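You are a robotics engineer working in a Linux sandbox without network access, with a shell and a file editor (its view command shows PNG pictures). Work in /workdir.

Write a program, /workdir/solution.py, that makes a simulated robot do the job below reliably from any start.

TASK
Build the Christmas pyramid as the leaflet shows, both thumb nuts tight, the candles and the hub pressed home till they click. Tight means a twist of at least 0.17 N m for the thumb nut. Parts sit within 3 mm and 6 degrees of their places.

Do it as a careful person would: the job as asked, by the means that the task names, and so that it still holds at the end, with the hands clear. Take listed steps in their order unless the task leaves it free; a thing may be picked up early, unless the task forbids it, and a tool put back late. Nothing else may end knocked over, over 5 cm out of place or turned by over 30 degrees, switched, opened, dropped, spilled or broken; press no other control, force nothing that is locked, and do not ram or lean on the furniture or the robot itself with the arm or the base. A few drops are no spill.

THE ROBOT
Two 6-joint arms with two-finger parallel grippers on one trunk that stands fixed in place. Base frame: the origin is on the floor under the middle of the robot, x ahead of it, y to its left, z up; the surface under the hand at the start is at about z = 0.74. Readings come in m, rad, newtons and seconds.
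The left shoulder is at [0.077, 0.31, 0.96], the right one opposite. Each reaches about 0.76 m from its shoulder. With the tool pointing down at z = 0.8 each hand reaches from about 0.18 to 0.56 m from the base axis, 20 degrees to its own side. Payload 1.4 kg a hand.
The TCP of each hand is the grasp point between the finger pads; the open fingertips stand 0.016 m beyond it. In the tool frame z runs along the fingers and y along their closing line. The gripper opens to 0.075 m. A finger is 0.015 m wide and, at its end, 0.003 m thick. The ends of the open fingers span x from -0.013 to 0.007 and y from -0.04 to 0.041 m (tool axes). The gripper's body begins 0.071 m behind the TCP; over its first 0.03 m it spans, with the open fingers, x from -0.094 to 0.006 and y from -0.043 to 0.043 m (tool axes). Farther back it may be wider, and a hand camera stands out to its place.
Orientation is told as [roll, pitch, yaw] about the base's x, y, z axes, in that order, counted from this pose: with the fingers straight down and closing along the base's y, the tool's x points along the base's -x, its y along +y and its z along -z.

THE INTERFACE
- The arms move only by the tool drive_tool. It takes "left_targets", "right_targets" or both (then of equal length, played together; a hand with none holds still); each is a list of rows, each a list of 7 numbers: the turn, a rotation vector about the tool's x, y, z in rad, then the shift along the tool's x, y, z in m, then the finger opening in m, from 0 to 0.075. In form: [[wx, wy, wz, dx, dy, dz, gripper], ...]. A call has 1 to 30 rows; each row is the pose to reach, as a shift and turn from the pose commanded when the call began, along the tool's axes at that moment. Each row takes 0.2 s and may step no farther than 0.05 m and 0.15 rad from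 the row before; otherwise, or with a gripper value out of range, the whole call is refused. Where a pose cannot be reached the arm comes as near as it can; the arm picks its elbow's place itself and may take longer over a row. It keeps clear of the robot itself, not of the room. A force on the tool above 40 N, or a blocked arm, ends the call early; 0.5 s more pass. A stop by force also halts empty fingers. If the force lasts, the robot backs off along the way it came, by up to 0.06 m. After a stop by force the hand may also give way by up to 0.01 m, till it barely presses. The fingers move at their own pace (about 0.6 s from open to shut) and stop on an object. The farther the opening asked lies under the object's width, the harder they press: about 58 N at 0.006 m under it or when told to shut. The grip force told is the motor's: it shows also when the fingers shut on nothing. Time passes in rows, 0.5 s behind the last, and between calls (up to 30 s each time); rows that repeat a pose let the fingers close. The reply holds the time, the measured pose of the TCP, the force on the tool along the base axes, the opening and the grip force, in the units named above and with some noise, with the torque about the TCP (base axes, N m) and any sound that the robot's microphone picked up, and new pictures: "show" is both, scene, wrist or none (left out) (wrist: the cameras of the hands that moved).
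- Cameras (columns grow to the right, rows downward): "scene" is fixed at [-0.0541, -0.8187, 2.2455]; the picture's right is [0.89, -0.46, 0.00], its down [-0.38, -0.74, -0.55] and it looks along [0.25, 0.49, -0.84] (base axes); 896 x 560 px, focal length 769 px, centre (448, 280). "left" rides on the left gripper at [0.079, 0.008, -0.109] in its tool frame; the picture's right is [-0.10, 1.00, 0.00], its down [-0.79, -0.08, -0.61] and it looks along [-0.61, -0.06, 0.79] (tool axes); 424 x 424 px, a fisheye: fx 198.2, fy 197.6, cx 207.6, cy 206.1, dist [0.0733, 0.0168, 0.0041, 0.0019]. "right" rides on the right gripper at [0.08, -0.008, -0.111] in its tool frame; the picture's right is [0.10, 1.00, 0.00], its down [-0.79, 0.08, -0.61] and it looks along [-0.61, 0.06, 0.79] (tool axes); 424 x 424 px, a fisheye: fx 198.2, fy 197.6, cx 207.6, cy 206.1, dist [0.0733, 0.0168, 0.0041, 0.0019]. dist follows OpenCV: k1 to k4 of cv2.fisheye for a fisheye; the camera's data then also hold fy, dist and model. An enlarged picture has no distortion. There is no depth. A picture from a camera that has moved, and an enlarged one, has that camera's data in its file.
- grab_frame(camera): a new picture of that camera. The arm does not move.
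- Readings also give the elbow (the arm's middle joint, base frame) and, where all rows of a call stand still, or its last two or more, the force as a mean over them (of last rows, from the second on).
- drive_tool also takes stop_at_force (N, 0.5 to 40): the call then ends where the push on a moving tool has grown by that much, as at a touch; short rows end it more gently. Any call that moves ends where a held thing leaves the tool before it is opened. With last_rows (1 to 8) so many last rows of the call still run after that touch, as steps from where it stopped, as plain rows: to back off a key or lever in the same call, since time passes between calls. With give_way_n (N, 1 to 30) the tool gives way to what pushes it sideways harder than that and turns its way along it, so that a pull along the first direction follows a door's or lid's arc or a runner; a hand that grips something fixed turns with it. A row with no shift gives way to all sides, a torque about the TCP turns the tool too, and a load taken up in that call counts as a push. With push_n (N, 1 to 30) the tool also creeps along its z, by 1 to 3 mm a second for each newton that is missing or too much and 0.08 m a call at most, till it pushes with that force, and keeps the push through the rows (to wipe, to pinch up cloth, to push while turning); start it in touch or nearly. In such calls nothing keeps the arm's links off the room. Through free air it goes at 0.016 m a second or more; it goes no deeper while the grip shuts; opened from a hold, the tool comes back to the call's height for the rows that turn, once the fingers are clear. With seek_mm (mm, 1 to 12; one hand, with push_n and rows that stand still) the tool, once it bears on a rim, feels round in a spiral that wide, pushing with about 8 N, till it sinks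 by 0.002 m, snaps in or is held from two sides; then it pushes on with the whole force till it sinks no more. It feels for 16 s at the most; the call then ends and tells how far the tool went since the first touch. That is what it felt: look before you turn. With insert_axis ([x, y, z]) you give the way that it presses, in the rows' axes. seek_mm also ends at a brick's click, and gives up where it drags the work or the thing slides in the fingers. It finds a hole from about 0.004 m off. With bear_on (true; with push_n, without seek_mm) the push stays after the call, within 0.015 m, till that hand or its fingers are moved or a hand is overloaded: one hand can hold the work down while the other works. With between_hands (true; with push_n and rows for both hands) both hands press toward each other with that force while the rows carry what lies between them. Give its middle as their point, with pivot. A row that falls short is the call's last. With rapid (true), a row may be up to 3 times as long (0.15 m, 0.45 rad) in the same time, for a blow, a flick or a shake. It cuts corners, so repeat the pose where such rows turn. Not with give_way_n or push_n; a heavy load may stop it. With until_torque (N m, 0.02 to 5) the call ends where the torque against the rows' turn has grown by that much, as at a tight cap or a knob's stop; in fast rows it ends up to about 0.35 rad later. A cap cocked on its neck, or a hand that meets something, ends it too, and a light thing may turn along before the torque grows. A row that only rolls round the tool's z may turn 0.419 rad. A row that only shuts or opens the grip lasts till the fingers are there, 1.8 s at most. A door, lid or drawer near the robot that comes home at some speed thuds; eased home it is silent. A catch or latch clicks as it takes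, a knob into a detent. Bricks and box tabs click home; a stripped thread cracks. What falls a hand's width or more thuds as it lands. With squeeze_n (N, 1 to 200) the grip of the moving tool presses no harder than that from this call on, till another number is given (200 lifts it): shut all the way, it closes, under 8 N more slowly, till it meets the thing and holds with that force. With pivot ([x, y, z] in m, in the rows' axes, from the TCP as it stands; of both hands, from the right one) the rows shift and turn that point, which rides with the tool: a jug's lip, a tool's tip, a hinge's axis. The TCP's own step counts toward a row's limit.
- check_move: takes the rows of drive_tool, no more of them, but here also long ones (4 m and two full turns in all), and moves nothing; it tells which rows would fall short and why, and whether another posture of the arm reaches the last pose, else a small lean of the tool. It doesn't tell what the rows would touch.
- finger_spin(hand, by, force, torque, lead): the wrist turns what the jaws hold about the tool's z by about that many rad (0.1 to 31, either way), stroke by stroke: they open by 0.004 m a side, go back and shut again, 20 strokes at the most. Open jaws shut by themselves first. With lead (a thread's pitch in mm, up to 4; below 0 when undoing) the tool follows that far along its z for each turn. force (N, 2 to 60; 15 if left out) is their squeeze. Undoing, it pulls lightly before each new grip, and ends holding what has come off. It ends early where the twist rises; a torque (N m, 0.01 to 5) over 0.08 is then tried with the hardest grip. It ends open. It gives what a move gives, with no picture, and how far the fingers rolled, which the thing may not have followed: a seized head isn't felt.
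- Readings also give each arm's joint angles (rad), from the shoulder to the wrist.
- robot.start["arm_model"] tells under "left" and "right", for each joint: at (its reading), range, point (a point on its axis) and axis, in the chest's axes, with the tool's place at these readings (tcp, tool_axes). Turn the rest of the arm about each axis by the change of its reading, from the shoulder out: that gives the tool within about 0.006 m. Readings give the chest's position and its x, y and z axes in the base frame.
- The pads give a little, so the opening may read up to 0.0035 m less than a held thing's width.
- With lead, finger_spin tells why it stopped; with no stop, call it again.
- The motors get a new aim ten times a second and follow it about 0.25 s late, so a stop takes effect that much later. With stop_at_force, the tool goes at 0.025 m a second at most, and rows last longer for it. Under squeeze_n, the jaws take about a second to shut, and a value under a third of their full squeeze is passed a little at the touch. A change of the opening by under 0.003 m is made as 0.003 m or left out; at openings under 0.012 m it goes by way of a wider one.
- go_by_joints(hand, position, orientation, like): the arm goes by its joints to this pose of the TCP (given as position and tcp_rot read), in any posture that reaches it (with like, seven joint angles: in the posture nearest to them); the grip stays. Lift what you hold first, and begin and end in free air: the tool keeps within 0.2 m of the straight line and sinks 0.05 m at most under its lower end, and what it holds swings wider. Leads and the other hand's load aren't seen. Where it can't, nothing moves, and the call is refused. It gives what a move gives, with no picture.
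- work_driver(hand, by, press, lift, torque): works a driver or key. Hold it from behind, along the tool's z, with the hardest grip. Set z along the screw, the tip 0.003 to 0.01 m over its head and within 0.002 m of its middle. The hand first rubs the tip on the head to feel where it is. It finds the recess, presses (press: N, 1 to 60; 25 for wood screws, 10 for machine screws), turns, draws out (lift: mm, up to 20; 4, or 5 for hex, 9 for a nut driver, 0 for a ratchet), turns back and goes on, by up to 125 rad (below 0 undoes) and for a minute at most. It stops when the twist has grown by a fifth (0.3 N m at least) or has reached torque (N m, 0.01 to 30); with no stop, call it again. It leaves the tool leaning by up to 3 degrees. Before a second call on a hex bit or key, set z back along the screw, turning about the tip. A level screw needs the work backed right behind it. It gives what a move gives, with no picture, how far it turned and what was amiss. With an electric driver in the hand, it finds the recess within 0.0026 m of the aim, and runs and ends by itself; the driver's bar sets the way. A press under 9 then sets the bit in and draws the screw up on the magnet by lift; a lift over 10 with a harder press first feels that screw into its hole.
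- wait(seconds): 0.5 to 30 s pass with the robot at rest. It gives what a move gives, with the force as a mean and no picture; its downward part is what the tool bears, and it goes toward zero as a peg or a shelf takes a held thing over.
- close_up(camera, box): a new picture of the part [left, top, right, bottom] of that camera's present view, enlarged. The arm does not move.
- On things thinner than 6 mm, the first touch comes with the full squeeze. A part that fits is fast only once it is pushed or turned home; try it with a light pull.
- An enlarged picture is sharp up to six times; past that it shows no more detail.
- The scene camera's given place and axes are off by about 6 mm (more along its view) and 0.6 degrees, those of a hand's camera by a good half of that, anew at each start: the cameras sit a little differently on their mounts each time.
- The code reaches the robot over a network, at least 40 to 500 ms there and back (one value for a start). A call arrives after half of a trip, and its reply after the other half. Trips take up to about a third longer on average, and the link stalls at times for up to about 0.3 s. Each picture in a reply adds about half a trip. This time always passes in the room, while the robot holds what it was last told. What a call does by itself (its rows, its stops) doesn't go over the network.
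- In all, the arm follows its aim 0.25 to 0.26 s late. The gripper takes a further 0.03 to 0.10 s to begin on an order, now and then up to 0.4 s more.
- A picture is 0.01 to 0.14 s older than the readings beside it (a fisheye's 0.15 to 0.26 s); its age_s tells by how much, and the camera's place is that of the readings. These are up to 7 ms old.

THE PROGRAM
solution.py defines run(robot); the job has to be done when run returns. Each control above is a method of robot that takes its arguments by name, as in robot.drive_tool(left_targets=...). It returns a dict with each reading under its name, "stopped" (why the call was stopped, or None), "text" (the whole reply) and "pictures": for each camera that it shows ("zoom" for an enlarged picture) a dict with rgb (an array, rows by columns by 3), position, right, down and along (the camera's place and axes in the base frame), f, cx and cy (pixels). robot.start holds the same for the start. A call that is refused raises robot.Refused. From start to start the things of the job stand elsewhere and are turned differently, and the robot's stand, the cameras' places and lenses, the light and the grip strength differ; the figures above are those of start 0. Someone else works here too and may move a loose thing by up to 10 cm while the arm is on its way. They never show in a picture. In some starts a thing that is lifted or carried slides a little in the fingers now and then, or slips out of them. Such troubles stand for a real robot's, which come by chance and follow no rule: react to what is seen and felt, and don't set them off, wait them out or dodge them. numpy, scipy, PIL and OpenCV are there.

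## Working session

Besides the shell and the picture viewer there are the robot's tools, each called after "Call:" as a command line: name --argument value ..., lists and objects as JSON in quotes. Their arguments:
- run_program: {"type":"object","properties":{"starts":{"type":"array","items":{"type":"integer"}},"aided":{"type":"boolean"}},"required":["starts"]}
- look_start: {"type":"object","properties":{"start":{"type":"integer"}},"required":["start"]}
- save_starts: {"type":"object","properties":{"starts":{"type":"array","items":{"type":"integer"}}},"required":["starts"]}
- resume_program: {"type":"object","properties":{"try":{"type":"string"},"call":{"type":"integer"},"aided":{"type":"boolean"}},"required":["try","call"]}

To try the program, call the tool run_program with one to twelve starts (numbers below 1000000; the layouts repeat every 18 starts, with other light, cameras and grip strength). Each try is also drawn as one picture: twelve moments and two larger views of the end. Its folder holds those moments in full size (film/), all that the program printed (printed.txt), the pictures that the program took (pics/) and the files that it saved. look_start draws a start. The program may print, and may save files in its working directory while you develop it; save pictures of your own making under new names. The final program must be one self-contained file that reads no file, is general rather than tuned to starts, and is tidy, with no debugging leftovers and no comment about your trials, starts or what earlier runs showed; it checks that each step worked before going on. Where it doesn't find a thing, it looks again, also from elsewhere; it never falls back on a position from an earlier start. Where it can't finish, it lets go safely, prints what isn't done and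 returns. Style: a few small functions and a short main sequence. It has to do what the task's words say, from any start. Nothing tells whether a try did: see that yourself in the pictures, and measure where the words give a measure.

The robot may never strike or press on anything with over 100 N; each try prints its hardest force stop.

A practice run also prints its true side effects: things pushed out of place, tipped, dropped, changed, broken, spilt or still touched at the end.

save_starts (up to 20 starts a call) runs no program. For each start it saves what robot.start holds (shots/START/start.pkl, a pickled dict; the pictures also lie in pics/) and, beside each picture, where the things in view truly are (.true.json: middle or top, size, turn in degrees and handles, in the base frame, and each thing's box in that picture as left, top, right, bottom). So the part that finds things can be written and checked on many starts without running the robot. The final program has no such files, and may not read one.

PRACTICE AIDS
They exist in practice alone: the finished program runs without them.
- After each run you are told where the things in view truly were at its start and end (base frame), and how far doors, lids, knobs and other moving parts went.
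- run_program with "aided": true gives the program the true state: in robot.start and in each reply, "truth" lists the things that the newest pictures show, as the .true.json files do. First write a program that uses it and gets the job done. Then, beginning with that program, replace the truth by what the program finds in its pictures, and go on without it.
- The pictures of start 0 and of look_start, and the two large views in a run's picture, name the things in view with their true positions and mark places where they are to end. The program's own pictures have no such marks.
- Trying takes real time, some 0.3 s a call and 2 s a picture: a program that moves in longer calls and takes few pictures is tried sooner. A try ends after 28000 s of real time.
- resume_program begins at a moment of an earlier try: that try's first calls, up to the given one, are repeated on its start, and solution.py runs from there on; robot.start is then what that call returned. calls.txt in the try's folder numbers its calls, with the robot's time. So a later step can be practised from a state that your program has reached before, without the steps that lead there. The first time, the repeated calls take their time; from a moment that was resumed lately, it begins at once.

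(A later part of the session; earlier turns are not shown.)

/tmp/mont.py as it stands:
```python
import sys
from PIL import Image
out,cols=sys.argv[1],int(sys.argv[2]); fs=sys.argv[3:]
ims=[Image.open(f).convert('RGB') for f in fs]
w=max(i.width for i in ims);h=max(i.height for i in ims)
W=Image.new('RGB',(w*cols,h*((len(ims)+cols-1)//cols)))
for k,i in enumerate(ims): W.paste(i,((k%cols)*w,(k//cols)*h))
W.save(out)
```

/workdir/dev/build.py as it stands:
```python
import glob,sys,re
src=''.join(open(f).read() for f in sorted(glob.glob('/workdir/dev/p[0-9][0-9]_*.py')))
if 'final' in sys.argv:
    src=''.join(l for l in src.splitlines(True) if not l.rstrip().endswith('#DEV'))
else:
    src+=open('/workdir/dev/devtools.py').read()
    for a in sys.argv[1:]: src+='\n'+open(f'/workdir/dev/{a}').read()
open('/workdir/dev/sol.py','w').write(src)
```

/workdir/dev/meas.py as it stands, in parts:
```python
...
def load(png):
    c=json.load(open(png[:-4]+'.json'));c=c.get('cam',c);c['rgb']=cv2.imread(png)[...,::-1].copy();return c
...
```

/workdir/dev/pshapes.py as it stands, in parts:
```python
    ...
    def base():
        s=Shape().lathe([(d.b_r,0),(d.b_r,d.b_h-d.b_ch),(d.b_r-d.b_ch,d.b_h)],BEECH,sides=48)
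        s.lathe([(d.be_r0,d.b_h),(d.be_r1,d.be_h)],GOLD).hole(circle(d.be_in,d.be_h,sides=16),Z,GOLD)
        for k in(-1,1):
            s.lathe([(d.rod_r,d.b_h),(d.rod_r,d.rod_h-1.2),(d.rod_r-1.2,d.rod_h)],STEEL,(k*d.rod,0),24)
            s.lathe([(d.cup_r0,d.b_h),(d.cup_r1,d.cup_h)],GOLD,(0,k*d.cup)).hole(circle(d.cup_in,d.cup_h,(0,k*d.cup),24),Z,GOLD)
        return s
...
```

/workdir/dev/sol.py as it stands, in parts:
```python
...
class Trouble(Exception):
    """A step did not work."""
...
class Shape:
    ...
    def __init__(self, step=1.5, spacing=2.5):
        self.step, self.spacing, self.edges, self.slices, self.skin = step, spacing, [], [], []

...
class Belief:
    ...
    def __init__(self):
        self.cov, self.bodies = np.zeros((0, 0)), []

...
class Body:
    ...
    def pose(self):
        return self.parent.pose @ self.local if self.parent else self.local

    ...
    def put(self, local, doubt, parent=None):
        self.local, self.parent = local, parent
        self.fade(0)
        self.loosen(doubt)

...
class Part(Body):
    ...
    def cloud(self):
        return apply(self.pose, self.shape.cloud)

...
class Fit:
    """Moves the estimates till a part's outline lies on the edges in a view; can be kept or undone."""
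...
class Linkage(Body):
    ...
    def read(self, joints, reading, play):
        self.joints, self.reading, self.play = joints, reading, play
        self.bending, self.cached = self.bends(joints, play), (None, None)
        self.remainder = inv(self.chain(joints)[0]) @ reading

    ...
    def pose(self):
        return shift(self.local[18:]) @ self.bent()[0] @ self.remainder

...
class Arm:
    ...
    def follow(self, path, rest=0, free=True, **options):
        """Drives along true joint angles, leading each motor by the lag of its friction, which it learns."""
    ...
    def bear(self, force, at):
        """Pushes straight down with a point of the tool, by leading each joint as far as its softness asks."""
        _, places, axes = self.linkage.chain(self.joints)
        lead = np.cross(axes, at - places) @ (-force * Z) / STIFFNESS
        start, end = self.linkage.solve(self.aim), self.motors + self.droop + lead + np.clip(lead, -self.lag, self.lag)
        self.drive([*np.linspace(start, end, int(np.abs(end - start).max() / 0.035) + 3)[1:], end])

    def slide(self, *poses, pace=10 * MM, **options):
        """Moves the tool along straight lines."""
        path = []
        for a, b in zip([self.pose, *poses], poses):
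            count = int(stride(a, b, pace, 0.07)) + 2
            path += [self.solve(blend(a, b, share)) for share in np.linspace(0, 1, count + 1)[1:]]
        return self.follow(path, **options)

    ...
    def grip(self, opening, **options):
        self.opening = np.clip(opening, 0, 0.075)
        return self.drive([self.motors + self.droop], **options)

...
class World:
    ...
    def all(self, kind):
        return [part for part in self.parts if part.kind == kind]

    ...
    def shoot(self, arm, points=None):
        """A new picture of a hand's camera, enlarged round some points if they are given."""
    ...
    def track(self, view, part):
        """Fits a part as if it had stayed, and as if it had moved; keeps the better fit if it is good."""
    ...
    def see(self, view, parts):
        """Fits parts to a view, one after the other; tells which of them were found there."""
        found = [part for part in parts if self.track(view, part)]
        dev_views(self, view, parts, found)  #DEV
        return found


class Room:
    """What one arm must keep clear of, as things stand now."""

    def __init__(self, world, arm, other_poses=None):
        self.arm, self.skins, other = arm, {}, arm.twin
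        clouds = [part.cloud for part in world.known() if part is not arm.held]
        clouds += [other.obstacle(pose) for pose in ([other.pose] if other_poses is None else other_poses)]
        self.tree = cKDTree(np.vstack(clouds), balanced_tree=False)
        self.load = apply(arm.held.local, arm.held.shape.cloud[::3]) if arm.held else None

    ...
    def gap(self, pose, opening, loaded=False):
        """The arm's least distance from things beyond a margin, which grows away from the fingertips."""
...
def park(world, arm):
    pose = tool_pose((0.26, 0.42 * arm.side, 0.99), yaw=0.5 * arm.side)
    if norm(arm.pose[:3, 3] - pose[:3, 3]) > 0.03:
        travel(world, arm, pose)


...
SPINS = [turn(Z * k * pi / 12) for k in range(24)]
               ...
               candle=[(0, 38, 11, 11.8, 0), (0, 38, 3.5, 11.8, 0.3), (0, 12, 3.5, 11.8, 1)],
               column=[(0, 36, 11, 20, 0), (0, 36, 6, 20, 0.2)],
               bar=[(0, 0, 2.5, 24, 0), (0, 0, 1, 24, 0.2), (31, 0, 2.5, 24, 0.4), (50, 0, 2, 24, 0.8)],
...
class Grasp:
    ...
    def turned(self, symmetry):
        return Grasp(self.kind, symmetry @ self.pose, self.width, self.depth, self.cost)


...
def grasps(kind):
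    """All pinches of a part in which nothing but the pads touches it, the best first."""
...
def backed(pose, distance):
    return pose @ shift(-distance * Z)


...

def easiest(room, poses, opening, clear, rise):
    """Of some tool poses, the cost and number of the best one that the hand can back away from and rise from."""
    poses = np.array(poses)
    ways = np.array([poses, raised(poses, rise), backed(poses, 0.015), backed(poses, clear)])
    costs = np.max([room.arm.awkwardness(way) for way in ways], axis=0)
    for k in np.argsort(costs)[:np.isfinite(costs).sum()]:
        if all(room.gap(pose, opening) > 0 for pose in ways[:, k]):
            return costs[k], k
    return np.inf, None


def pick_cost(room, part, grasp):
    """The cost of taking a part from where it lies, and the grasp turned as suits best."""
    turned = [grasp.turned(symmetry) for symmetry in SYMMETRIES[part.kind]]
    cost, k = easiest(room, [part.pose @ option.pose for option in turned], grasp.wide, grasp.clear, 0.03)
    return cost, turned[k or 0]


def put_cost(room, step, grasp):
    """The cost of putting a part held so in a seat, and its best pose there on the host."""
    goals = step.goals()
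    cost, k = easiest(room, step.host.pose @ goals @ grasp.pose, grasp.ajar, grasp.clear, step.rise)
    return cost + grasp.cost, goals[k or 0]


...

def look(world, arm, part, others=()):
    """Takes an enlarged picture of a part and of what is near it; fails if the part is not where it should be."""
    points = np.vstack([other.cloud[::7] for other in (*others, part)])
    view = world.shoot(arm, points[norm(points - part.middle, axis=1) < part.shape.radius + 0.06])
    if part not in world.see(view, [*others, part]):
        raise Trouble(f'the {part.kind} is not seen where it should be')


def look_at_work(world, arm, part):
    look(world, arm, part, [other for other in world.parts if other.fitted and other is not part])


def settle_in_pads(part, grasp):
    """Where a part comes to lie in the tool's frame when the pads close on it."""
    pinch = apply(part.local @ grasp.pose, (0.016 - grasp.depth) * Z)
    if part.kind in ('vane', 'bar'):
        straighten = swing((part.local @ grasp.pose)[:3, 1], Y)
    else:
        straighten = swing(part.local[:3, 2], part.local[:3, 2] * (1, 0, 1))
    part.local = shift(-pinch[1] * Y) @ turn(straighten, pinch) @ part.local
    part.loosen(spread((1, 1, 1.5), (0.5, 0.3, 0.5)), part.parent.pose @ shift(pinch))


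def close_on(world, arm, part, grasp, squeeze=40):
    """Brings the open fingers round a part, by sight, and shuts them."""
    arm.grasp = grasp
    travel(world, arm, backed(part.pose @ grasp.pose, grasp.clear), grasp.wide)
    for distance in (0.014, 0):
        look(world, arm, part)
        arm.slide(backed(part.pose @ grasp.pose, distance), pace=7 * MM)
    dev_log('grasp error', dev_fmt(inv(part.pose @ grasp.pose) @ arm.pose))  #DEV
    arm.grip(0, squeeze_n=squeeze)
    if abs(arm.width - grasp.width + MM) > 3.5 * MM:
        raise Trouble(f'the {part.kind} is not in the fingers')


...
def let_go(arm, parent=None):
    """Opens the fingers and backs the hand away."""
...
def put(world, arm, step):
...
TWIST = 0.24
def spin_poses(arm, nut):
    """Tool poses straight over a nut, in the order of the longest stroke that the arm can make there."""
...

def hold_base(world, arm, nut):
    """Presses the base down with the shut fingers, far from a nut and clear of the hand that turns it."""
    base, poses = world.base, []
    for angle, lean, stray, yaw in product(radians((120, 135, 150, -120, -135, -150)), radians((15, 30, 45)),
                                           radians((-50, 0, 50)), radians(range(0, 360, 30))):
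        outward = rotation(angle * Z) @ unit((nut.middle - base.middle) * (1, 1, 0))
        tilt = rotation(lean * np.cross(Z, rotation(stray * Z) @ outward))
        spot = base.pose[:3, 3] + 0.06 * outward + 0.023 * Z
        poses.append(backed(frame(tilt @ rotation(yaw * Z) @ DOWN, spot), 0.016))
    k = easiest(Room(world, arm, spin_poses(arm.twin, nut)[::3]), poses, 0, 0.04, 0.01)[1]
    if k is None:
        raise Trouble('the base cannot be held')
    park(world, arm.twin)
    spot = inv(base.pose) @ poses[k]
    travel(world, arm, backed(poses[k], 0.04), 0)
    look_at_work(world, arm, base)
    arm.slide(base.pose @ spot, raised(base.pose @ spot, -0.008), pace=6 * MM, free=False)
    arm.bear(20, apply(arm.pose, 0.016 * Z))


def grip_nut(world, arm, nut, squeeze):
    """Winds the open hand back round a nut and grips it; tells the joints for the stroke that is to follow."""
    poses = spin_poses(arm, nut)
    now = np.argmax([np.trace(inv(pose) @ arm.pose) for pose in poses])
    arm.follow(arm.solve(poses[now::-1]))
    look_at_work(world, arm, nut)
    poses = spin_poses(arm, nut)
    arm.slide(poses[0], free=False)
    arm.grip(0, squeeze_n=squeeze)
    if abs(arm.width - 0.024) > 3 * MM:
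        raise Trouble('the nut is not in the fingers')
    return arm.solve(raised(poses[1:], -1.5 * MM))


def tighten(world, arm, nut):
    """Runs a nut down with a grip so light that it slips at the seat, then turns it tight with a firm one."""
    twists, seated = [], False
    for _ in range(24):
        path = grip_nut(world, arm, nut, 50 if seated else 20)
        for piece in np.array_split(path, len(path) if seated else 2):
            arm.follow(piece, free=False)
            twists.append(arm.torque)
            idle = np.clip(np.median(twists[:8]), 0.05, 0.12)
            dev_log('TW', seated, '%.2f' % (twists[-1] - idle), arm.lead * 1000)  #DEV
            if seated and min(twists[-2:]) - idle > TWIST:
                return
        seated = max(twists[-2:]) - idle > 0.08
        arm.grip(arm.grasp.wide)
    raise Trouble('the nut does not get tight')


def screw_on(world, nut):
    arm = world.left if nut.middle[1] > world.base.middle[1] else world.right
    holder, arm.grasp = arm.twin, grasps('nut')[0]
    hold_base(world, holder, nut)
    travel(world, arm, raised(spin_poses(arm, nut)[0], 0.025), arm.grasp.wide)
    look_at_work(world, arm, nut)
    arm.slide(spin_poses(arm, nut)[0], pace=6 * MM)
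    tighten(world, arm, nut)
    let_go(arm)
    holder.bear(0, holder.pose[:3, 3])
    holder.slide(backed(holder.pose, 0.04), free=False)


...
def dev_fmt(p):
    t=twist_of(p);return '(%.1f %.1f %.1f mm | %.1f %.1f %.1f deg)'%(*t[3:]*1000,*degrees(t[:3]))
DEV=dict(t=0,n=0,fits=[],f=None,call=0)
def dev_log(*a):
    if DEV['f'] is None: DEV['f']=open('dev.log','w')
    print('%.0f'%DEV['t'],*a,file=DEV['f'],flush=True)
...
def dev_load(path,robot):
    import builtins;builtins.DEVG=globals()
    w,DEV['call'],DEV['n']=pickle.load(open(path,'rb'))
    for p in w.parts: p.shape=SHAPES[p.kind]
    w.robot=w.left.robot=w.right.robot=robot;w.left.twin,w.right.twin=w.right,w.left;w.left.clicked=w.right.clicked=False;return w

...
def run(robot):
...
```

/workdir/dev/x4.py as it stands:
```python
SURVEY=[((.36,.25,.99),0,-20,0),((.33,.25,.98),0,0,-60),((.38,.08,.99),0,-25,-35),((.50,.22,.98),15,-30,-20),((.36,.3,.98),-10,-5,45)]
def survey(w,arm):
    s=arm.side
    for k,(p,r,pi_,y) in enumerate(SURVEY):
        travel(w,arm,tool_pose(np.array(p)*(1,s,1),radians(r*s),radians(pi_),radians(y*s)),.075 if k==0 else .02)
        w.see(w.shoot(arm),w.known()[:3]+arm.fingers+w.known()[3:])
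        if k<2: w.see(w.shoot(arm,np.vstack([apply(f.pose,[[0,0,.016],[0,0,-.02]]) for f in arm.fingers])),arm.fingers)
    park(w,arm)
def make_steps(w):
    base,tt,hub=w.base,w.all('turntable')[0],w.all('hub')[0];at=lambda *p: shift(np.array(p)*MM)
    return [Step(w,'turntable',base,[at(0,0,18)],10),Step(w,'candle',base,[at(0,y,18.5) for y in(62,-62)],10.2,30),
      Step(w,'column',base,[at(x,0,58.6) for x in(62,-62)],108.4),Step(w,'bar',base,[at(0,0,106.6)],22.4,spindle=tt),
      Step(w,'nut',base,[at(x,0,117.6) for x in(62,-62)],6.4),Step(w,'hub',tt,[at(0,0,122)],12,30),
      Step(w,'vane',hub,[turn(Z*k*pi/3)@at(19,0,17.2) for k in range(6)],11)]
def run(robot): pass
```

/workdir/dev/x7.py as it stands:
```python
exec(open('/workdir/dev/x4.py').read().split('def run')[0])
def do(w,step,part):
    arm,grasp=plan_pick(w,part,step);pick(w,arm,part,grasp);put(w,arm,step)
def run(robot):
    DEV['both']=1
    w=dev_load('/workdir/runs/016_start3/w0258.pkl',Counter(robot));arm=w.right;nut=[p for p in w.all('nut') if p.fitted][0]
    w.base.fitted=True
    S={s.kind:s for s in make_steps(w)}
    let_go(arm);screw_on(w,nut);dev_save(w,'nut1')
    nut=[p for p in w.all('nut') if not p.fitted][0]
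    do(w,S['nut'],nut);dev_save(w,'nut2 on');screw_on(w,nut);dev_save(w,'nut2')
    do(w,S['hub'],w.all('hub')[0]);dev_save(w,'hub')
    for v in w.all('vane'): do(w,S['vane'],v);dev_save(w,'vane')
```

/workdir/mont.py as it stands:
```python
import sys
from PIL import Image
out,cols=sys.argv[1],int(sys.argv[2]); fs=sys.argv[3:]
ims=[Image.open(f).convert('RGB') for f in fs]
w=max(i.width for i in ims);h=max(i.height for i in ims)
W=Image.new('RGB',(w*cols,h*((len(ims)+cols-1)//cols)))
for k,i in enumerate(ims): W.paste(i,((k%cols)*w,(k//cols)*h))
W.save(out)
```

```bash
cd /workdir/dev
python3 - <<'E'
s=open('p10_work.py').read()
a=s.index("def hold_base(");b=s.index("def grip_nut(")
s=s[:a]+'''def hold_frame(world, arm, nut):
    """Grips the column that is far from a nut, clear of the hand that is to turn it."""
    column = max(world.all('column'), key=lambda part: norm(part.middle - nut.middle))
    room = Room(world, arm, spin_poses(arm.twin, nut)[::3])
    cost, grasp = min((pick_cost(room, column, grasp, 0) for grasp in grasps('column')), key=lambda option: option[0])
    if cost == np.inf:
        raise Trouble('the pyramid cannot be held')
    dev_log('hold', cost, dev_fmt(grasp.pose))  #DEV
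    park(world, arm.twin)
    close_on(world, arm, column, grasp, 30)


'''+s[b:]
s=s.replace("hold_base(world, holder, nut)","hold_frame(world, arm.twin, nut)").replace("holder, arm.grasp = arm.twin, grasps('nut')[0]","arm.grasp = grasps('nut')[0]")
s=s.replace("""    holder.bear(0, holder.pose[:3, 3])
    holder.slide(backed(holder.pose, 0.04), free=False)
""","    let_go(arm.twin)\n")
a=s.index("def look(");b=s.index("def settle_in_pads(")
s=s[:a]+'''def look(world, arm, part):
    """Takes an enlarged picture of a part and of the work near it; fails if the part is not where it should be."""
    near = norm((part.middle - world.base.middle)[:2]) < 0.12
    parts = [other for other in world.parts if near and other.fitted and other is not part] + [part]
    points = np.vstack([other.cloud[::7] for other in parts])
    view = world.shoot(arm, points[norm(points - part.middle, axis=1) < part.shape.radius + 0.06])
    if part not in world.see(view, parts):
        raise Trouble(f'the {part.kind} is not seen where it should be')


'''+s[b:]
s=s.replace("look_at_work(","look(")
open('p10_work.py','w').write(s)
s=open('p09_plan.py').read()
s=s.replace("def pick_cost(room, part, grasp):","def pick_cost(room, part, grasp, rise=0.03):").replace("grasp.wide, grasp.clear, 0.03)","grasp.wide, grasp.clear, rise)")
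s=s.replace("column=[(0, 36, 11, 20, 0), (0, 36, 6, 20, 0.2)]","column=[(0, 36, 11, 20, 0), (0, 36, 6, 20, 0.2), (0, 0, 6, 16.6, 0.6)]")
open('p09_plan.py','w').write(s)
E
python3 build.py x7.py && cp sol.py ../solution.py; export PYTHONPATH=$PYTHONPATH:/workdir/dev; cd /tmp; cat > a.py <<'E'
from sol import *
w=dev_load('/workdir/runs/016_start3/w0258.pkl',None);nut=[p for p in w.all('nut') if p.fitted][0]
arm=w.left;column = max(w.all('column'), key=lambda part: norm(part.middle - nut.middle))
t=time.time();room = Room(w, arm, spin_poses(arm.twin, nut)[::3])
for g in grasps('column'):
    c,h=pick_cost(room,column,g,0)
    if c<9: print('%.2f'%c,g.width,dev_fmt(g.pose),(column.pose@h.pose)[:3,2])
print(time.time()-t,len(grasps('column')))
E
python3 a.py
```

```text
0.54 0.02 (3.5 0.0 39.5 mm | -0.0 -135.0 -0.0 deg) [-0.25 -0.66 -0.71]
0.33 0.02 (7.1 0.0 43.1 mm | -0.0 -135.0 -0.0 deg) [-0.07 -0.7  -0.71]
0.98 0.02 (-4.3 0.0 38.5 mm | 0.0 120.0 0.0 deg) [-0.3  -0.81 -0.5 ]
0.38 0.02 (4.3 0.0 38.5 mm | -0.0 -120.0 -0.0 deg) [-0.08 -0.86 -0.5 ]
0.49 0.02 (-4.8 0.0 37.3 mm | 0.0 105.0 0.0 deg) [-0.09 -0.96 -0.26]
0.36 0.02 (-8.7 0.0 41.0 mm | 0.0 120.0 0.0 deg) [-0.08 -0.86 -0.5 ]
0.38 0.02 (8.7 0.0 41.0 mm | -0.0 -120.0 -0.0 deg) [-0.08 -0.86 -0.5 ]
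0.33 0.0166 (7.1 0.0 7.1 mm | -0.0 -135.0 -0.0 deg) [-0.07 -0.7  -0.71]
0.50 0.02 (-9.7 0.0 38.6 mm | 0.0 105.0 0.0 deg) [-0.09 -0.96 -0.26]
0.33 0.0166 (-7.1 0.0 -7.1 mm | 0.0 45.0 0.0 deg) [-0.07 -0.7  -0.71]
2.1852986812591553 53
```

```bash
cd /workdir/dev; python3 - <<'E'
s=open('p10_work.py').read()
a=s.index("    room = Room(world, arm, spin_poses(arm.twin, nut)[::3])");b=s.index("def grip_nut(")
s=s[:a]+'''    waist = [grasp.turned(spin) for grasp in grasps('column') if grasp.width < 0.018 for spin in SPINS]
    room = Room(world, arm, spin_poses(arm.twin, nut)[::3], column)
    k = easiest(room, [column.pose @ grasp.pose for grasp in waist], (waist[0].wide, waist[0].width), 0.034, 0)[1]
    if k is None:
        raise Trouble('the pyramid cannot be held')
    dev_log('hold', dev_fmt(waist[k].pose), (column.pose @ waist[k].pose)[:3, :3].T)  #DEV
    park(world, arm.twin)
    close_on(world, arm, column, waist[k], 30)


'''+s[b:]
open('p10_work.py','w').write(s)
s=open('p09_plan.py').read()
s=s.replace("def pick_cost(room, part, grasp, rise=0.03):","def pick_cost(room, part, grasp):").replace("grasp.wide, grasp.clear, rise)","[grasp.wide], grasp.clear, 0.03)")
s=s.replace("def easiest(room, poses, opening,","def easiest(room, poses, openings,").replace("room.gap(pose, opening) > 0 for pose in ways[:, k])","room.gap(pose, opening) > 0 for pose in ways[:, k] for opening in openings)").replace("grasp.pose, grasp.ajar, grasp.clear","grasp.pose, [grasp.ajar], grasp.clear")
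open('p09_plan.py','w').write(s)
s=open('p07_world.py').read()
s=s.replace("def __init__(self, world, arm, other_poses=None):","def __init__(self, world, arm, other_poses=None, but=None):").replace("if part is not arm.held]","if part not in (arm.held, but)]")
open('p07_world.py','w').write(s)
E
python3 build.py x7.py && cp sol.py ../solution.py
```

```text
(no output)
```

Call:
resume_program --try "016_start3" --call 258

```text
start 3: the program crashed; ended at 572 s after 19 calls; force stops 0; side effects: pyramid column1 is still touched; picture: runs/025_start3/film.png
truly, at the start (base frame, m): pyramid base middle [0.418, 0.012, 0.802], turned -91.0 degrees; turntable middle [0.535, 0.305, 0.813], turned -90.0 degrees; column middle [0.497, 0.2, 0.789], turned -90.0 degrees; column middle [0.563, 0.2, 0.789], turned -90.0 degrees; cross bar middle [0.331, 0.363, 0.761], turned -76.0 degrees; vane middle [0.338, -0.137, 0.762], turned -112.0 degrees; vane middle [0.334, -0.273, 0.762], turned -96.0 degrees; vane middle [0.412, -0.178, 0.762], turned -96.0 degrees; vane middle [0.402, -0.28, 0.762], turned -96.0 degrees; vane middle [0.48, -0.185, 0.762], turned -96.0 degrees; vane middle [0.47, -0.287, 0.762], turned -96.0 degrees; thumb nut middle [0.541, -0.148, 0.768], turned -141.0 degrees; battery candle middle [0.425, 0.3, 0.776], turned -90.0 degrees; thumb nut middle [0.586, -0.209, 0.768], turned -104.0 degrees; battery candle middle [0.425, 0.22, 0.776], turned -90.0 degrees; vane hub middle [0.573, -0.314, 0.781], turned -110.0 degrees
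truly, at the end (base frame, m): pyramid base middle [0.416, 0.009, 0.802], turned -113.0 degrees; turntable middle [0.416, 0.009, 0.825], turned -142.0 degrees; column middle [0.391, -0.048, 0.799], turned -121.0 degrees; column middle [0.44, 0.066, 0.799], turned -115.0 degrees; cross bar middle [0.416, 0.009, 0.847], turned -113.0 degrees; vane middle [0.338, -0.137, 0.762], turned -112.0 degrees; vane middle [0.334, -0.273, 0.762], turned -96.0 degrees; vane middle [0.412, -0.178, 0.762], turned -96.0 degrees; vane middle [0.402, -0.28, 0.762], turned -96.0 degrees; vane middle [0.48, -0.185, 0.762], turned -96.0 degrees; vane middle [0.47, -0.287, 0.762], turned -96.0 degrees; thumb nut middle [0.392, -0.048, 0.864], turned -152.0 degrees; battery candle middle [0.473, -0.015, 0.791], turned -39.0 degrees; thumb nut middle [0.586, -0.209, 0.768], turned -104.0 degrees; battery candle middle [0.359, 0.033, 0.791], turned 120.0 degrees; vane hub middle [0.573, -0.314, 0.781], turned -110.0 degrees
Traceback (most recent call last):
  File "solution.py", line 1379, in run
    let_go(arm);screw_on(w,nut);dev_save(w,'nut1')
                ~~~~~~~~^^^^^^^
  File "solution.py", line 1283, in screw_on
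    tighten(world, arm, nut)
    ~~~~~~~^^^^^^^^^^^^^^^^^
  File "solution.py", line 1265, in tighten
    arm.follow(piece, free=False)
    ~~~~~~~~~~^^^^^^^^^^^^^^^^^^^
  File "solution.py", line 802, in follow
    reply = self.drive([*aims, *aims[-1:].repeat(rest, 0)], motors[:-2], **options)
  File "solution.py", line 774, in drive
    raise Trouble(f'the {self.name} hand was stopped: {reply["stopped"]}')
<run_path>.Trouble: the right hand was stopped: stopped in row 14 (right hand): the held thing left the tool; the commanded pose is now the measured one
```

```bash
cd /workdir/runs/025_start3; cat dev.log | cut -c1-220 | tail -38
```

```text
532   drive r 1  at [400.1 -51.7 873.5] aim-at [1.11 0.45 2.02] F [0.2, 0.7, -0.5] w 34.7 0.0 OTHER [257.2 414.  990.9] [0.8, 0.0, -0.7] 
534   drive r 6  at [400.5 -52.3 907.1] aim-at [1.24 0.75 9.99] F [5.5, 2.8, -0.8] w 34.7 0.0 OTHER [257.2 414.  990.9] [0.0, -0.1, -0.3] 
534      miss [ 1.  0. -2.  3.  0. -1.] [-0.3 -1.  -1.   1.   0.  -0.1] [ 0.06  0.2  -0.46]
534 hold (-6.1 -3.5 7.1 mm | -151.2 -40.5 -62.6 deg) [[-0.07 -0.71  0.71]
 [-1.    0.1   0.  ]
 [-0.07 -0.7  -0.71]]
534 travel right 0 [4. 4.]
539   drive r 18  at [ 259.  -421.6  989.8] aim-at [-3.42 -1.49  0.11] F [1.9, 0.8, -0.6] w 34.7 0.0 OTHER [257.2 414.  990.9] [-0.5, 0.3, 0.3] 
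539      miss [ -9.  14.  -3.  -4. -13.  -6.] [-1. -1.  1.  1.  1. -1.] [-1.48  1.48  2.62]
539 travel left 0 [4. 4.]
544   drive l 18  at [445.7  95.2 831.3] aim-at [ 0.4  -3.22 -1.97] F [-3.1, 0.7, 1.6] w 30.1 0.2 OTHER [ 258.9 -421.7  989.8] [1.0, -0.1, 0.6] 
544      miss [-0.  0.  3.  5. -4. -3.] [ 1.  1. -1. -1. -1.  1.] [2.09 0.02 0.29]
544 see v090 base 0.81/125 s2.5 d2.8/0.1 | turn 0.83/120 s1.0 d0.1/0.1 | bar 0.78/111 s3.5 d0.6/0.3 | cand 0.81/83 s0.8 d0.1/0.3 | cand 0.78/86 s0.7 d0.1/0.0 | nut 0.59/35 s1.3 d0.2/0.3 | colu 0.70/57 s5.1 d0.6/0.2
546   drive l 5  at [442.   80.5 815.2] aim-at [-4.33 -1.75 -7.93] F [-1.4, 0.5, 2.1] w 30.1 0.0 OTHER [ 258.8 -421.7  989.8] [0.3, -0.2, 0.1] 
546      miss [ 1.  3. -1. -0.  1. -1.] [ 1.   1.   1.  -1.   0.5  1. ] [0.41 0.35 0.99]
546 see v091 base 0.84/122 s1.3 d0.3/0.2 | turn 0.83/115 s1.2 d0.2/0.1 | bar 0.79/111 s3.0 d0.4/0.2 | colu 0.70/10 s1.2 d0.2/0.1 | cand 0.77/90 s1.1 d0.1/0.2 | cand 0.75/93 s0.4 d0.0/0.5 | nut 0.56/32 s1.0 d0.2/0.1 | col
548   drive l 4  at [441.3  70.3 805.4] aim-at [-4.45 -1.16 -8.16] F [1.0, 1.8, 1.4] w 30.1 0.1 OTHER [ 258.8 -421.7  989.8] [1.2, -0.1, 0.2] 
548      miss [-0.  4. -5.  7.  1. -6.] [ 1.   1.   0.9 -1.   0.6  1. ] [ 0.46 -0.13  0.91]
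548 grasp error (0.6 -0.5 -0.4 mm | 0.2 0.1 -0.1 deg)
549   drive l 1 {'squeeze_n': 30} at [442.   71.4 805.7] aim-at [-0.54 -1.53  0.43] F [6.2, 0.0, -0.6] w 15.9 18.9 OTHER [ 258.8 -421.7  989.8] [0.7, 0.2, -1.1] 
549 travel right 0 [4. 4.]
556   drive r 35  at [414.3 -95.4 909.2] aim-at [-11.14  54.95 -11.7 ] F [-0.4, -1.1, -0.4] w 38.7 0.1 OTHER [441.8  71.5 805.5] [2.4, -0.5, -0.7] 
558   drive r 35  at [400.8 -45.9 898.5] aim-at [ 2.36  5.45 -1.  ] F [-3.6, -4.6, -1.0] w 38.7 0.1 OTHER [441.7  71.4 805.5] [2.0, 0.7, 0.0] 
558      miss [ 2.  3. -5.  2. 10. -1.] [ 1.  1. -1. -1. -1. -1.] [-1.35  0.02 -0.64]
558 see v092 base 0.82/36 s1.6 d1.7/0.2 | turn 0.82/209 s1.7 d0.5/0.2 | bar 0.84/98 s5.4 d0.8/0.6 | colu 0.79/63 s1.8 d0.2/0.1 | colu 0.60/38 s2.4 d0.4/0.2 | cand 0.80/49 s1.9 d0.3/0.3 | nut 0.88/139 s3.9 d0.5/0.3
560   drive r 5  at [401.  -45.6 877.1] aim-at [-0.03 -0.74 -7.56] F [3.8, 1.9, 1.2] w 38.7 0.1 OTHER [441.7  71.4 805.5] [1.8, -0.6, -0.4] 
560      miss [ 2.  5.  2. -7.  8.  1.] [ 1.   1.   1.  -1.   1.   0.4] [-0.88 -0.49  2.04]
561   drive r 1  at [402.1 -45.3 876.1] aim-at [-1.02 -1.22 -7.16] F [3.8, 1.9, 1.7] w 38.7 0.1 OTHER [441.7  71.4 805.5] [1.6, -0.4, 1.1] 
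561      miss [-1.  3. -1.  0. -0.  0.] [ 1.  1.  1. -1.  1.  1.] [-0.11  0.24  1.07]
561 see v093 base 0.85/22 s1.7 d1.2/0.2 | turn 0.83/204 s1.8 d0.2/0.2 | bar 0.82/95 s5.3 d0.7/0.6 | colu 0.78/67 s2.0 d0.2/0.2 | colu 0.64/47 s2.4 d0.4/0.4 | cand 0.64/12 s2.3 d0.2/0.1 | nut 0.83/133 s2.5 d0.4/0.2
562   drive r 2  at [401.2 -44.7 875.1] aim-at [-2.14  0.14 -6.87] F [0.5, -0.2, 1.4] w 38.7 0.1 OTHER [441.7  71.4 805.5] [1.3, -0.2, -0.4] 
562      miss [-1. -0.  2. -3. -1. -1.] [ 1.   1.   1.  -1.  -0.1  1. ] [-0.08  0.24  0.37]
564   drive r 1 {'squeeze_n': 20} at [402.2 -46.6 875.6] aim-at [-0.17  2.4   0.94] F [-0.4, -0.4, -0.3] w 23.8 16.1 OTHER [441.7  71.4 805.5] [1.9, 0.9, 0.4] 
568   drive r 16  at [396.3 -51.  874.5] aim-at [10.15 -5.18 -1.86] F [0.1, 2.6, 1.0] w 23.8 18.1 OTHER [442.3  71.  805.3] [1.8, -0.4, 0.2] 
568      miss [-11.   5.  -9. -16.  14.   5.] [-1.   0.6 -0.2  0.8  0.9  1. ] [-8.55  1.45  0.49]
568 TW False 0.06 [-16.1   11.6  -15.56  -8.66  23.27  11.9 ]
572   drive r 16  at [393.5 -63.4 872.9] aim-at [ 4.62 16.11  5.9 ] F [-0.1, -0.5, 0.4] w 0.0 21.6 OTHER [442.9  71.8 805.2] [-0.2, -1.0, -0.2] stopped in row 14 (right hand): the held thing left the tool; the commanded 
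```

View /workdir/runs/025_start3/film.png

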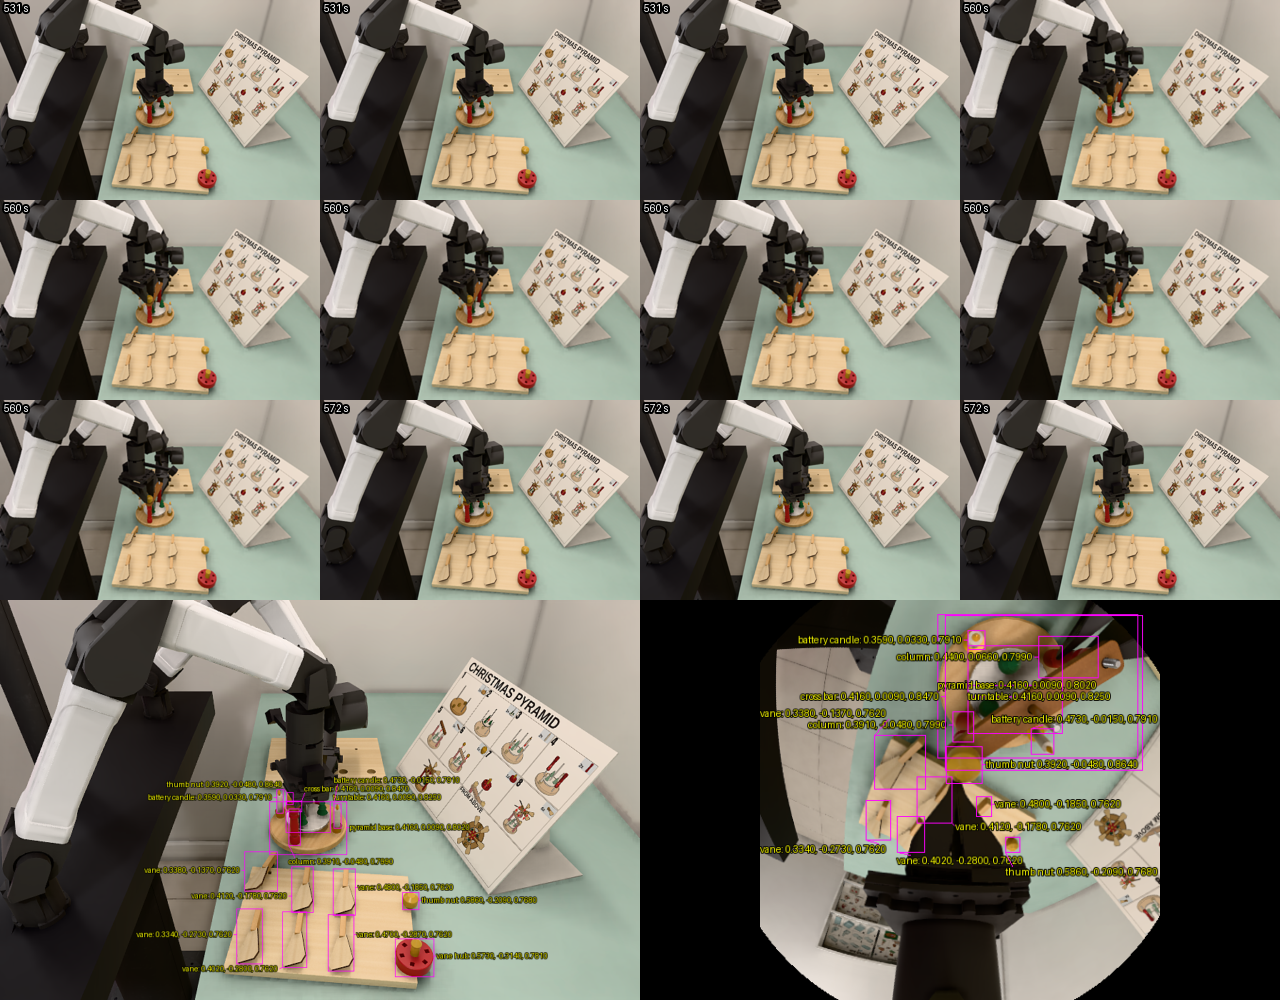

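```bash
cd /workdir/dev
python3 - <<'E'
s=open('p10_work.py').read()
a=s.index("def tighten(");b=s.index("def screw_on(")
s=s[:a]+'''def tighten(world, arm, nut):
    """Turns a nut, in ever shorter steps, till the twist has grown well beyond that of its free run."""
    readings, twists = [0.08], [0, 0]
    for _ in range(20):
        path = grip_nut(world, arm, nut)
        while len(path):
            steps, path = np.split(path, [1 if twists[-1] > 0.1 else 5])
            arm.follow(steps, free=False)
            readings.append(arm.torque)
            twists.append(arm.torque - min(np.median(readings), 0.11))
            dev_log('TW', len(steps), '%.2f' % twists[-1], arm.lead * 1000)  #DEV
            if min(twists[-2:]) > TWIST:
                return
        arm.grip(arm.grasp.wide)
    raise Trouble('the nut does not get tight')


'''+s[b:]
s=s.replace("def grip_nut(world, arm, nut, squeeze):","def grip_nut(world, arm, nut):").replace("""    arm.grip(0, squeeze_n=squeeze)
    if abs(arm.width - 0.024)""","""    arm.grip(0, squeeze_n=60)
    if abs(arm.width - 0.024)""")
open('p10_work.py','w').write(s)
E
python3 build.py x7.py && cp sol.py ../solution.py
```

```text
(no output)
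```

Call:
resume_program --try "016_start3" --call 258

```text
start 3: the program crashed; ended at 612 s after 48 calls; force stops 0; side effects: none; picture: runs/026_start3/film.png
truly, at the start (base frame, m): pyramid base middle [0.418, 0.012, 0.802], turned -91.0 degrees; turntable middle [0.535, 0.305, 0.813], turned -90.0 degrees; column middle [0.497, 0.2, 0.789], turned -90.0 degrees; column middle [0.563, 0.2, 0.789], turned -90.0 degrees; cross bar middle [0.331, 0.363, 0.761], turned -76.0 degrees; vane middle [0.338, -0.137, 0.762], turned -112.0 degrees; vane middle [0.334, -0.273, 0.762], turned -96.0 degrees; vane middle [0.412, -0.178, 0.762], turned -96.0 degrees; vane middle [0.402, -0.28, 0.762], turned -96.0 degrees; vane middle [0.48, -0.185, 0.762], turned -96.0 degrees; vane middle [0.47, -0.287, 0.762], turned -96.0 degrees; thumb nut middle [0.541, -0.148, 0.768], turned -141.0 degrees; battery candle middle [0.425, 0.3, 0.776], turned -90.0 degrees; thumb nut middle [0.586, -0.209, 0.768], turned -104.0 degrees; battery candle middle [0.425, 0.22, 0.776], turned -90.0 degrees; vane hub middle [0.573, -0.314, 0.781], turned -110.0 degrees
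truly, at the end (base frame, m): pyramid base middle [0.416, 0.01, 0.802], turned -113.0 degrees; turntable middle [0.416, 0.01, 0.825], turned -142.0 degrees; column middle [0.392, -0.047, 0.799], turned -121.0 degrees; column middle [0.44, 0.067, 0.799], turned -116.0 degrees; cross bar middle [0.416, 0.009, 0.847], turned -113.0 degrees; vane middle [0.338, -0.137, 0.762], turned -112.0 degrees; vane middle [0.334, -0.273, 0.762], turned -96.0 degrees; vane middle [0.412, -0.178, 0.762], turned -96.0 degrees; vane middle [0.402, -0.28, 0.762], turned -96.0 degrees; vane middle [0.48, -0.185, 0.762], turned -96.0 degrees; vane middle [0.47, -0.287, 0.762], turned -96.0 degrees; thumb nut middle [0.392, -0.047, 0.864], turned -173.0 degrees; battery candle middle [0.473, -0.014, 0.791], turned -39.0 degrees; thumb nut middle [0.44, 0.067, 0.87], turned -77.0 degrees; battery candle middle [0.359, 0.034, 0.791], turned 120.0 degrees; vane hub middle [0.573, -0.314, 0.781], turned -110.0 degrees
Traceback (most recent call last):
  File "solution.py", line 1381, in run
    do(w,S['nut'],nut);dev_save(w,'nut2 on');screw_on(w,nut);dev_save(w,'nut2')
                                             ~~~~~~~~^^^^^^^
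  File "solution.py", line 1279, in screw_on
    hold_frame(world, arm.twin, nut)
    ~~~~~~~~~~^^^^^^^^^^^^^^^^^^^^^^
  File "solution.py", line 1242, in hold_frame
    close_on(world, arm, column, waist[k], 30)
    ~~~~~~~~^^^^^^^^^^^^^^^^^^^^^^^^^^^^^^^^^^
  File "solution.py", line 1127, in close_on
    look(world, arm, part)
    ~~~~^^^^^^^^^^^^^^^^^^
  File "solution.py", line 1108, in look
    raise Trouble(f'the {part.kind} is not seen where it should be')
<run_path>.Trouble: the column is not seen where it should be
```

```bash
cd /workdir/runs/026_start3; grep -v "miss\|drive\|see v\|TW 5\|travel" dev.log | cut -c1-160 | head -90; tail -4 dev.log | cut -c1-250
```

```text
534 hold (-6.1 -3.5 7.1 mm | -151.2 -40.5 -62.6 deg) [[-0.07 -0.71  0.71]
 [-1.    0.1   0.  ]
 [-0.07 -0.7  -0.71]]
548 grasp error (0.3 0.9 0.1 mm | -0.2 -0.1 -0.4 deg)
566 TW 1 0.23 [-17.    16.72 -19.06 -13.59  17.43  40.07]
567 TW 1 0.28 [-22.69  13.9  -14.07  -7.71  21.02  45.93]
568 TW 1 0.39 [-25.48   9.72  -5.58 -29.03  24.57  49.16]
573 SAVED call 283 nut1
573 plan nut right 0.83 (3.9 -6.7 20.8 mm | -128.7 74.3 53.3 deg)
587 grasp error (-0.5 -0.7 0.1 mm | -0.0 -0.1 -0.0 deg)
590 in hand (2.3 0.2 -0.6 mm | 0.3 1.4 -0.7 deg)
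595 hover [0.03 0.84 4.68]
598 PECK nut 0 [ 1.2   2.86 -4.38]
600   nudged [ 1.4   1.42 -4.39]
601 lowered (-1.2 1.9 2.1 mm | 0.2 -0.2 -0.1 deg)
605 LEFT nut (-1.1 1.8 2.4 mm | -0.4 -0.5 0.3 deg) False
605 SAVED call 304 nut2 on
605 hold (0.0 5.0 8.7 mm | 110.4 -110.4 29.6 deg) [[-0.7   0.5   0.51]
 [ 0.59  0.81  0.01]
 [-0.41  0.3  -0.86]]
605 travel right 2 [4. 4.]
611   drive r 25  at [416.1 -65.4 836. ] aim-at [-2.8  -1.03 -5.31] F [7.4, 3.2, 0.4] w 30.6 0.1 OTHER [258.5 413.6 987.6] [1.4, 0.3, -1.5] 
611      miss [ 1.  6. -5. -1. -0. -0.] [-1.  1.  1.  1. -1.  1.] [-0.29 -0.71  1.51]
611 see v102 MOVED | base 0.80/132 s2.0 d7.1/5.0 | MOVED | turn 0.81/123 s5.0 d4.9/5.4 | MOVED | bar 0.82/101 s4.4 d4.0/4.6 | cand 0.76/86 s3.0 d0.4/0.4 | cand 0.78/94 s3.0 d0.5/0.2 | nut 0.90/127 s2.1 d0.5/0.2
```

```bash
cd /workdir/runs/026_start3; grep "see v" dev.log | cut -c1-330 | tail -12; python3 /workdir/mont.py /tmp/m.png 3 v094.jpg v097.jpg v098.jpg v099.jpg v101.jpg v102.jpg
```

```text
546 see v091 base 0.82/121 s1.2 d0.3/0.2 | turn 0.81/115 s1.1 d0.2/0.1 | bar 0.79/114 s3.3 d0.4/0.3 | cand 0.78/92 s0.8 d0.1/0.2 | cand 0.77/88 s1.0 d0.1/0.9 | nut 0.57/32 s1.2 d0.2/0.2 | colu 0.67/40 s2.8 d0.3/0.1
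558 see v092 base 0.79/38 s1.6 d1.7/0.2 | turn 0.80/206 s2.3 d0.4/0.4 | bar 0.82/99 s4.7 d0.7/0.5 | colu 0.76/62 s2.3 d0.3/0.1 | colu 0.59/35 s4.1 d0.7/0.1 | cand 0.81/41 s1.2 d0.1/0.3 | nut 0.87/140 s3.7 d0.6/0.3
561 see v093 base 0.81/26 s1.7 d1.2/0.2 | turn 0.84/207 s2.1 d0.3/0.2 | bar 0.83/95 s4.7 d0.6/0.5 | colu 0.78/68 s2.5 d0.3/0.2 | colu 0.63/54 s3.5 d0.6/0.2 | cand 0.71/12 s1.6 d0.2/0.1 | nut 0.81/132 s2.5 d0.5/0.1
583 see v094 nut 0.77/89 s1.9 d2.5/0.4
585 see v095 nut 0.72/86 s1.1 d0.7/0.2
590 see v096 nut 0.72/71 s1.5 d1.1/1.3
594 see v097 base 0.65/11 s0.7 d0.8/0.1 | MOVED | turn 0.69/61 s6.4 d5.9/0.5 | MOVED | bar 0.73/95 s3.9 d2.9/4.5 | MOVED | colu 0.85/53 s3.9 d4.7/0.3 | nut 0.78/70 s0.9 d0.2/0.4
595 see v098 base 0.61/10 s1.1 d0.4/0.0 | turn 0.65/65 s2.4 d1.0/6.9 | bar 0.74/98 s4.2 d0.7/1.4 | colu 0.84/52 s2.0 d1.1/0.7 | nut 0.78/72 s0.5 d0.0/0.2
600 see v099 base 0.84/11 s2.5 d1.7/0.4 | turn 0.72/81 s3.9 d1.4/0.4 | MOVED | bar 0.84/99 s4.0 d3.1/2.6 | colu 0.84/54 s3.5 d1.1/0.5 | nut 0.77/72 s2.2 d0.7/0.7
601 see v100 turn 0.77/76 s2.4 d0.7/0.4 | bar 0.83/97 s1.2 d0.5/0.5 | colu 0.85/63 s1.3 d0.1/0.5 | nut 0.80/70 s2.4 d0.6/0.8
605 see v101 turn 0.78/69 s2.2 d1.2/0.4 | bar 0.84/101 s1.5 d0.5/0.3 | colu 0.84/60 s1.0 d0.2/0.3 | nut 0.81/112 s1.0 d0.7/0.8
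611 see v102 MOVED | base 0.80/132 s2.0 d7.1/5.0 | MOVED | turn 0.81/123 s5.0 d4.9/5.4 | MOVED | bar 0.82/101 s4.4 d4.0/4.6 | cand 0.76/86 s3.0 d0.4/0.4 | cand 0.78/94 s3.0 d0.5/0.2 | nut 0.90/127 s2.1 d0.5/0.2
```

View /tmp/m.png

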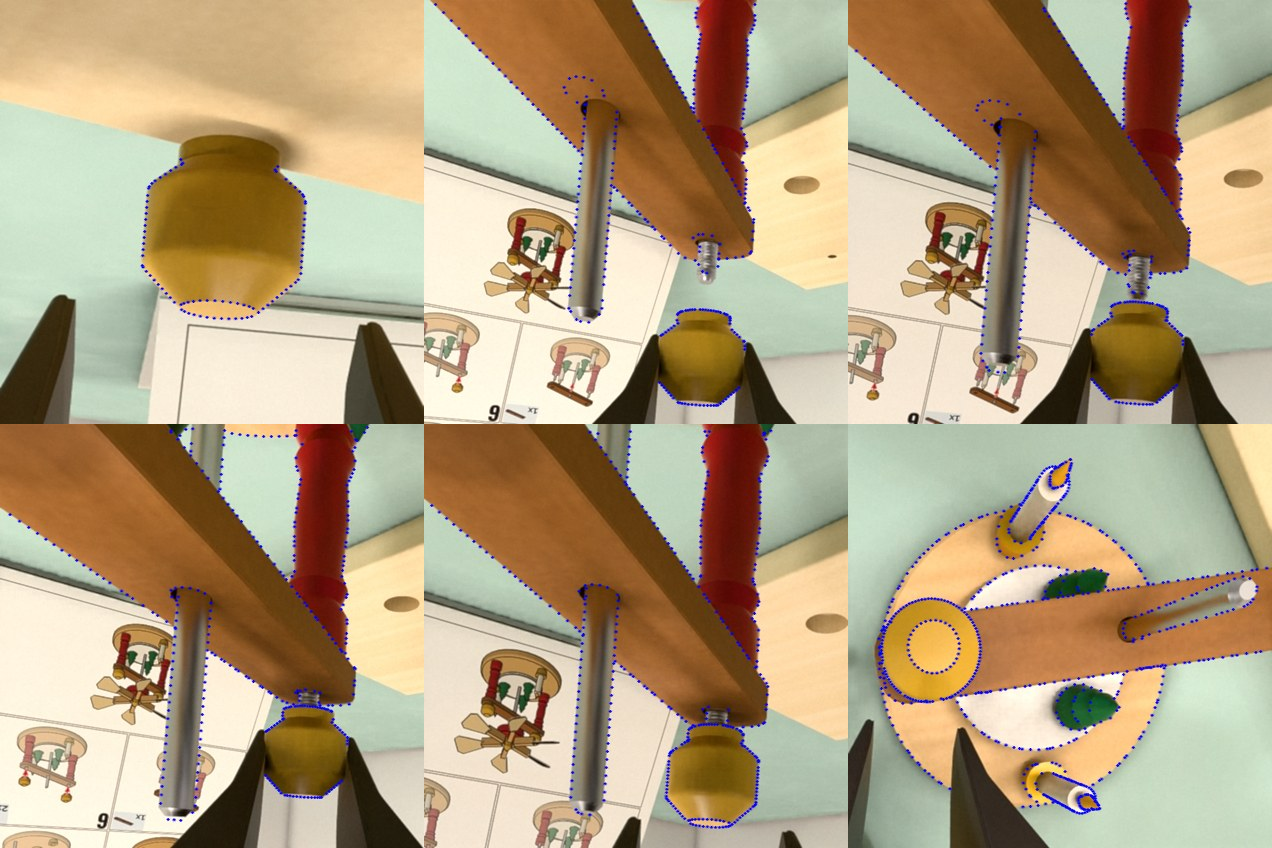

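```bash
cd /workdir/runs/026_start3; export PYTHONPATH=$PYTHONPATH:/workdir/dev; cat > /tmp/a.py <<'E'
from sol import *
f=open('views.pkl','rb');V=[]
while True:
    try: V.append(pickle.load(f))
    except EOFError: break
for v in V:
    if v['n'] in(93,94,95):
        print(v['n'],[(k,dev_fmt(p)) for k,p,_ in v['parts'] if k in('nut','board')],dev_fmt(v['cam']))
E
python3 /tmp/a.py
```

```text
93 [('board', '(456.0 260.2 740.1 mm | -0.0 -0.0 0.0 deg)'), ('board', '(445.7 -232.4 739.9 mm | -0.0 -0.0 -5.8 deg)'), ('nut', '(400.9 -54.1 851.4 mm | -0.0 0.3 -125.7 deg)'), ('nut', '(586.0 -209.2 754.6 mm | 0.0 0.2 -104.2 deg)')] (477.2 -89.2 985.9 mm | 83.2 -128.8 -44.0 deg)
94 [('board', '(456.0 260.2 740.1 mm | -0.0 -0.0 0.0 deg)'), ('board', '(445.7 -232.4 739.9 mm | -0.0 -0.0 -5.8 deg)'), ('nut', '(401.0 -54.0 851.4 mm | -0.0 0.3 -125.7 deg)'), ('nut', '(585.9 -209.2 754.6 mm | -0.3 0.3 -104.4 deg)')] (427.7 -264.0 818.9 mm | 59.4 90.4 76.5 deg)
95 [('board', '(456.0 260.2 740.1 mm | -0.0 -0.0 0.0 deg)'), ('board', '(445.7 -232.4 739.9 mm | -0.0 -0.0 -5.8 deg)'), ('nut', '(401.1 -54.0 851.4 mm | -0.0 0.3 -125.7 deg)'), ('nut', '(585.8 -209.2 754.6 mm | -0.3 0.4 -104.6 deg)')] (437.9 -260.0 804.1 mm | 60.1 91.0 75.8 deg)
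```

```bash
cd /workdir/runs/014_start3
ls v0[01]*.jpg | head -20 | tr '\n' ' '; python3 /workdir/mont.py /tmp/m.png 4 v001.jpg v003.jpg v005.jpg v006.jpg v007.jpg v008.jpg v010.jpg v013.jpg
```

```text
v001.jpg v002.jpg v003.jpg v004.jpg v005.jpg v006.jpg v007.jpg v008.jpg v009.jpg v010.jpg v011.jpg v012.jpg v013.jpg v014.jpg v015.jpg v016.jpg v017.jpg v018.jpg v019.jpg 
```

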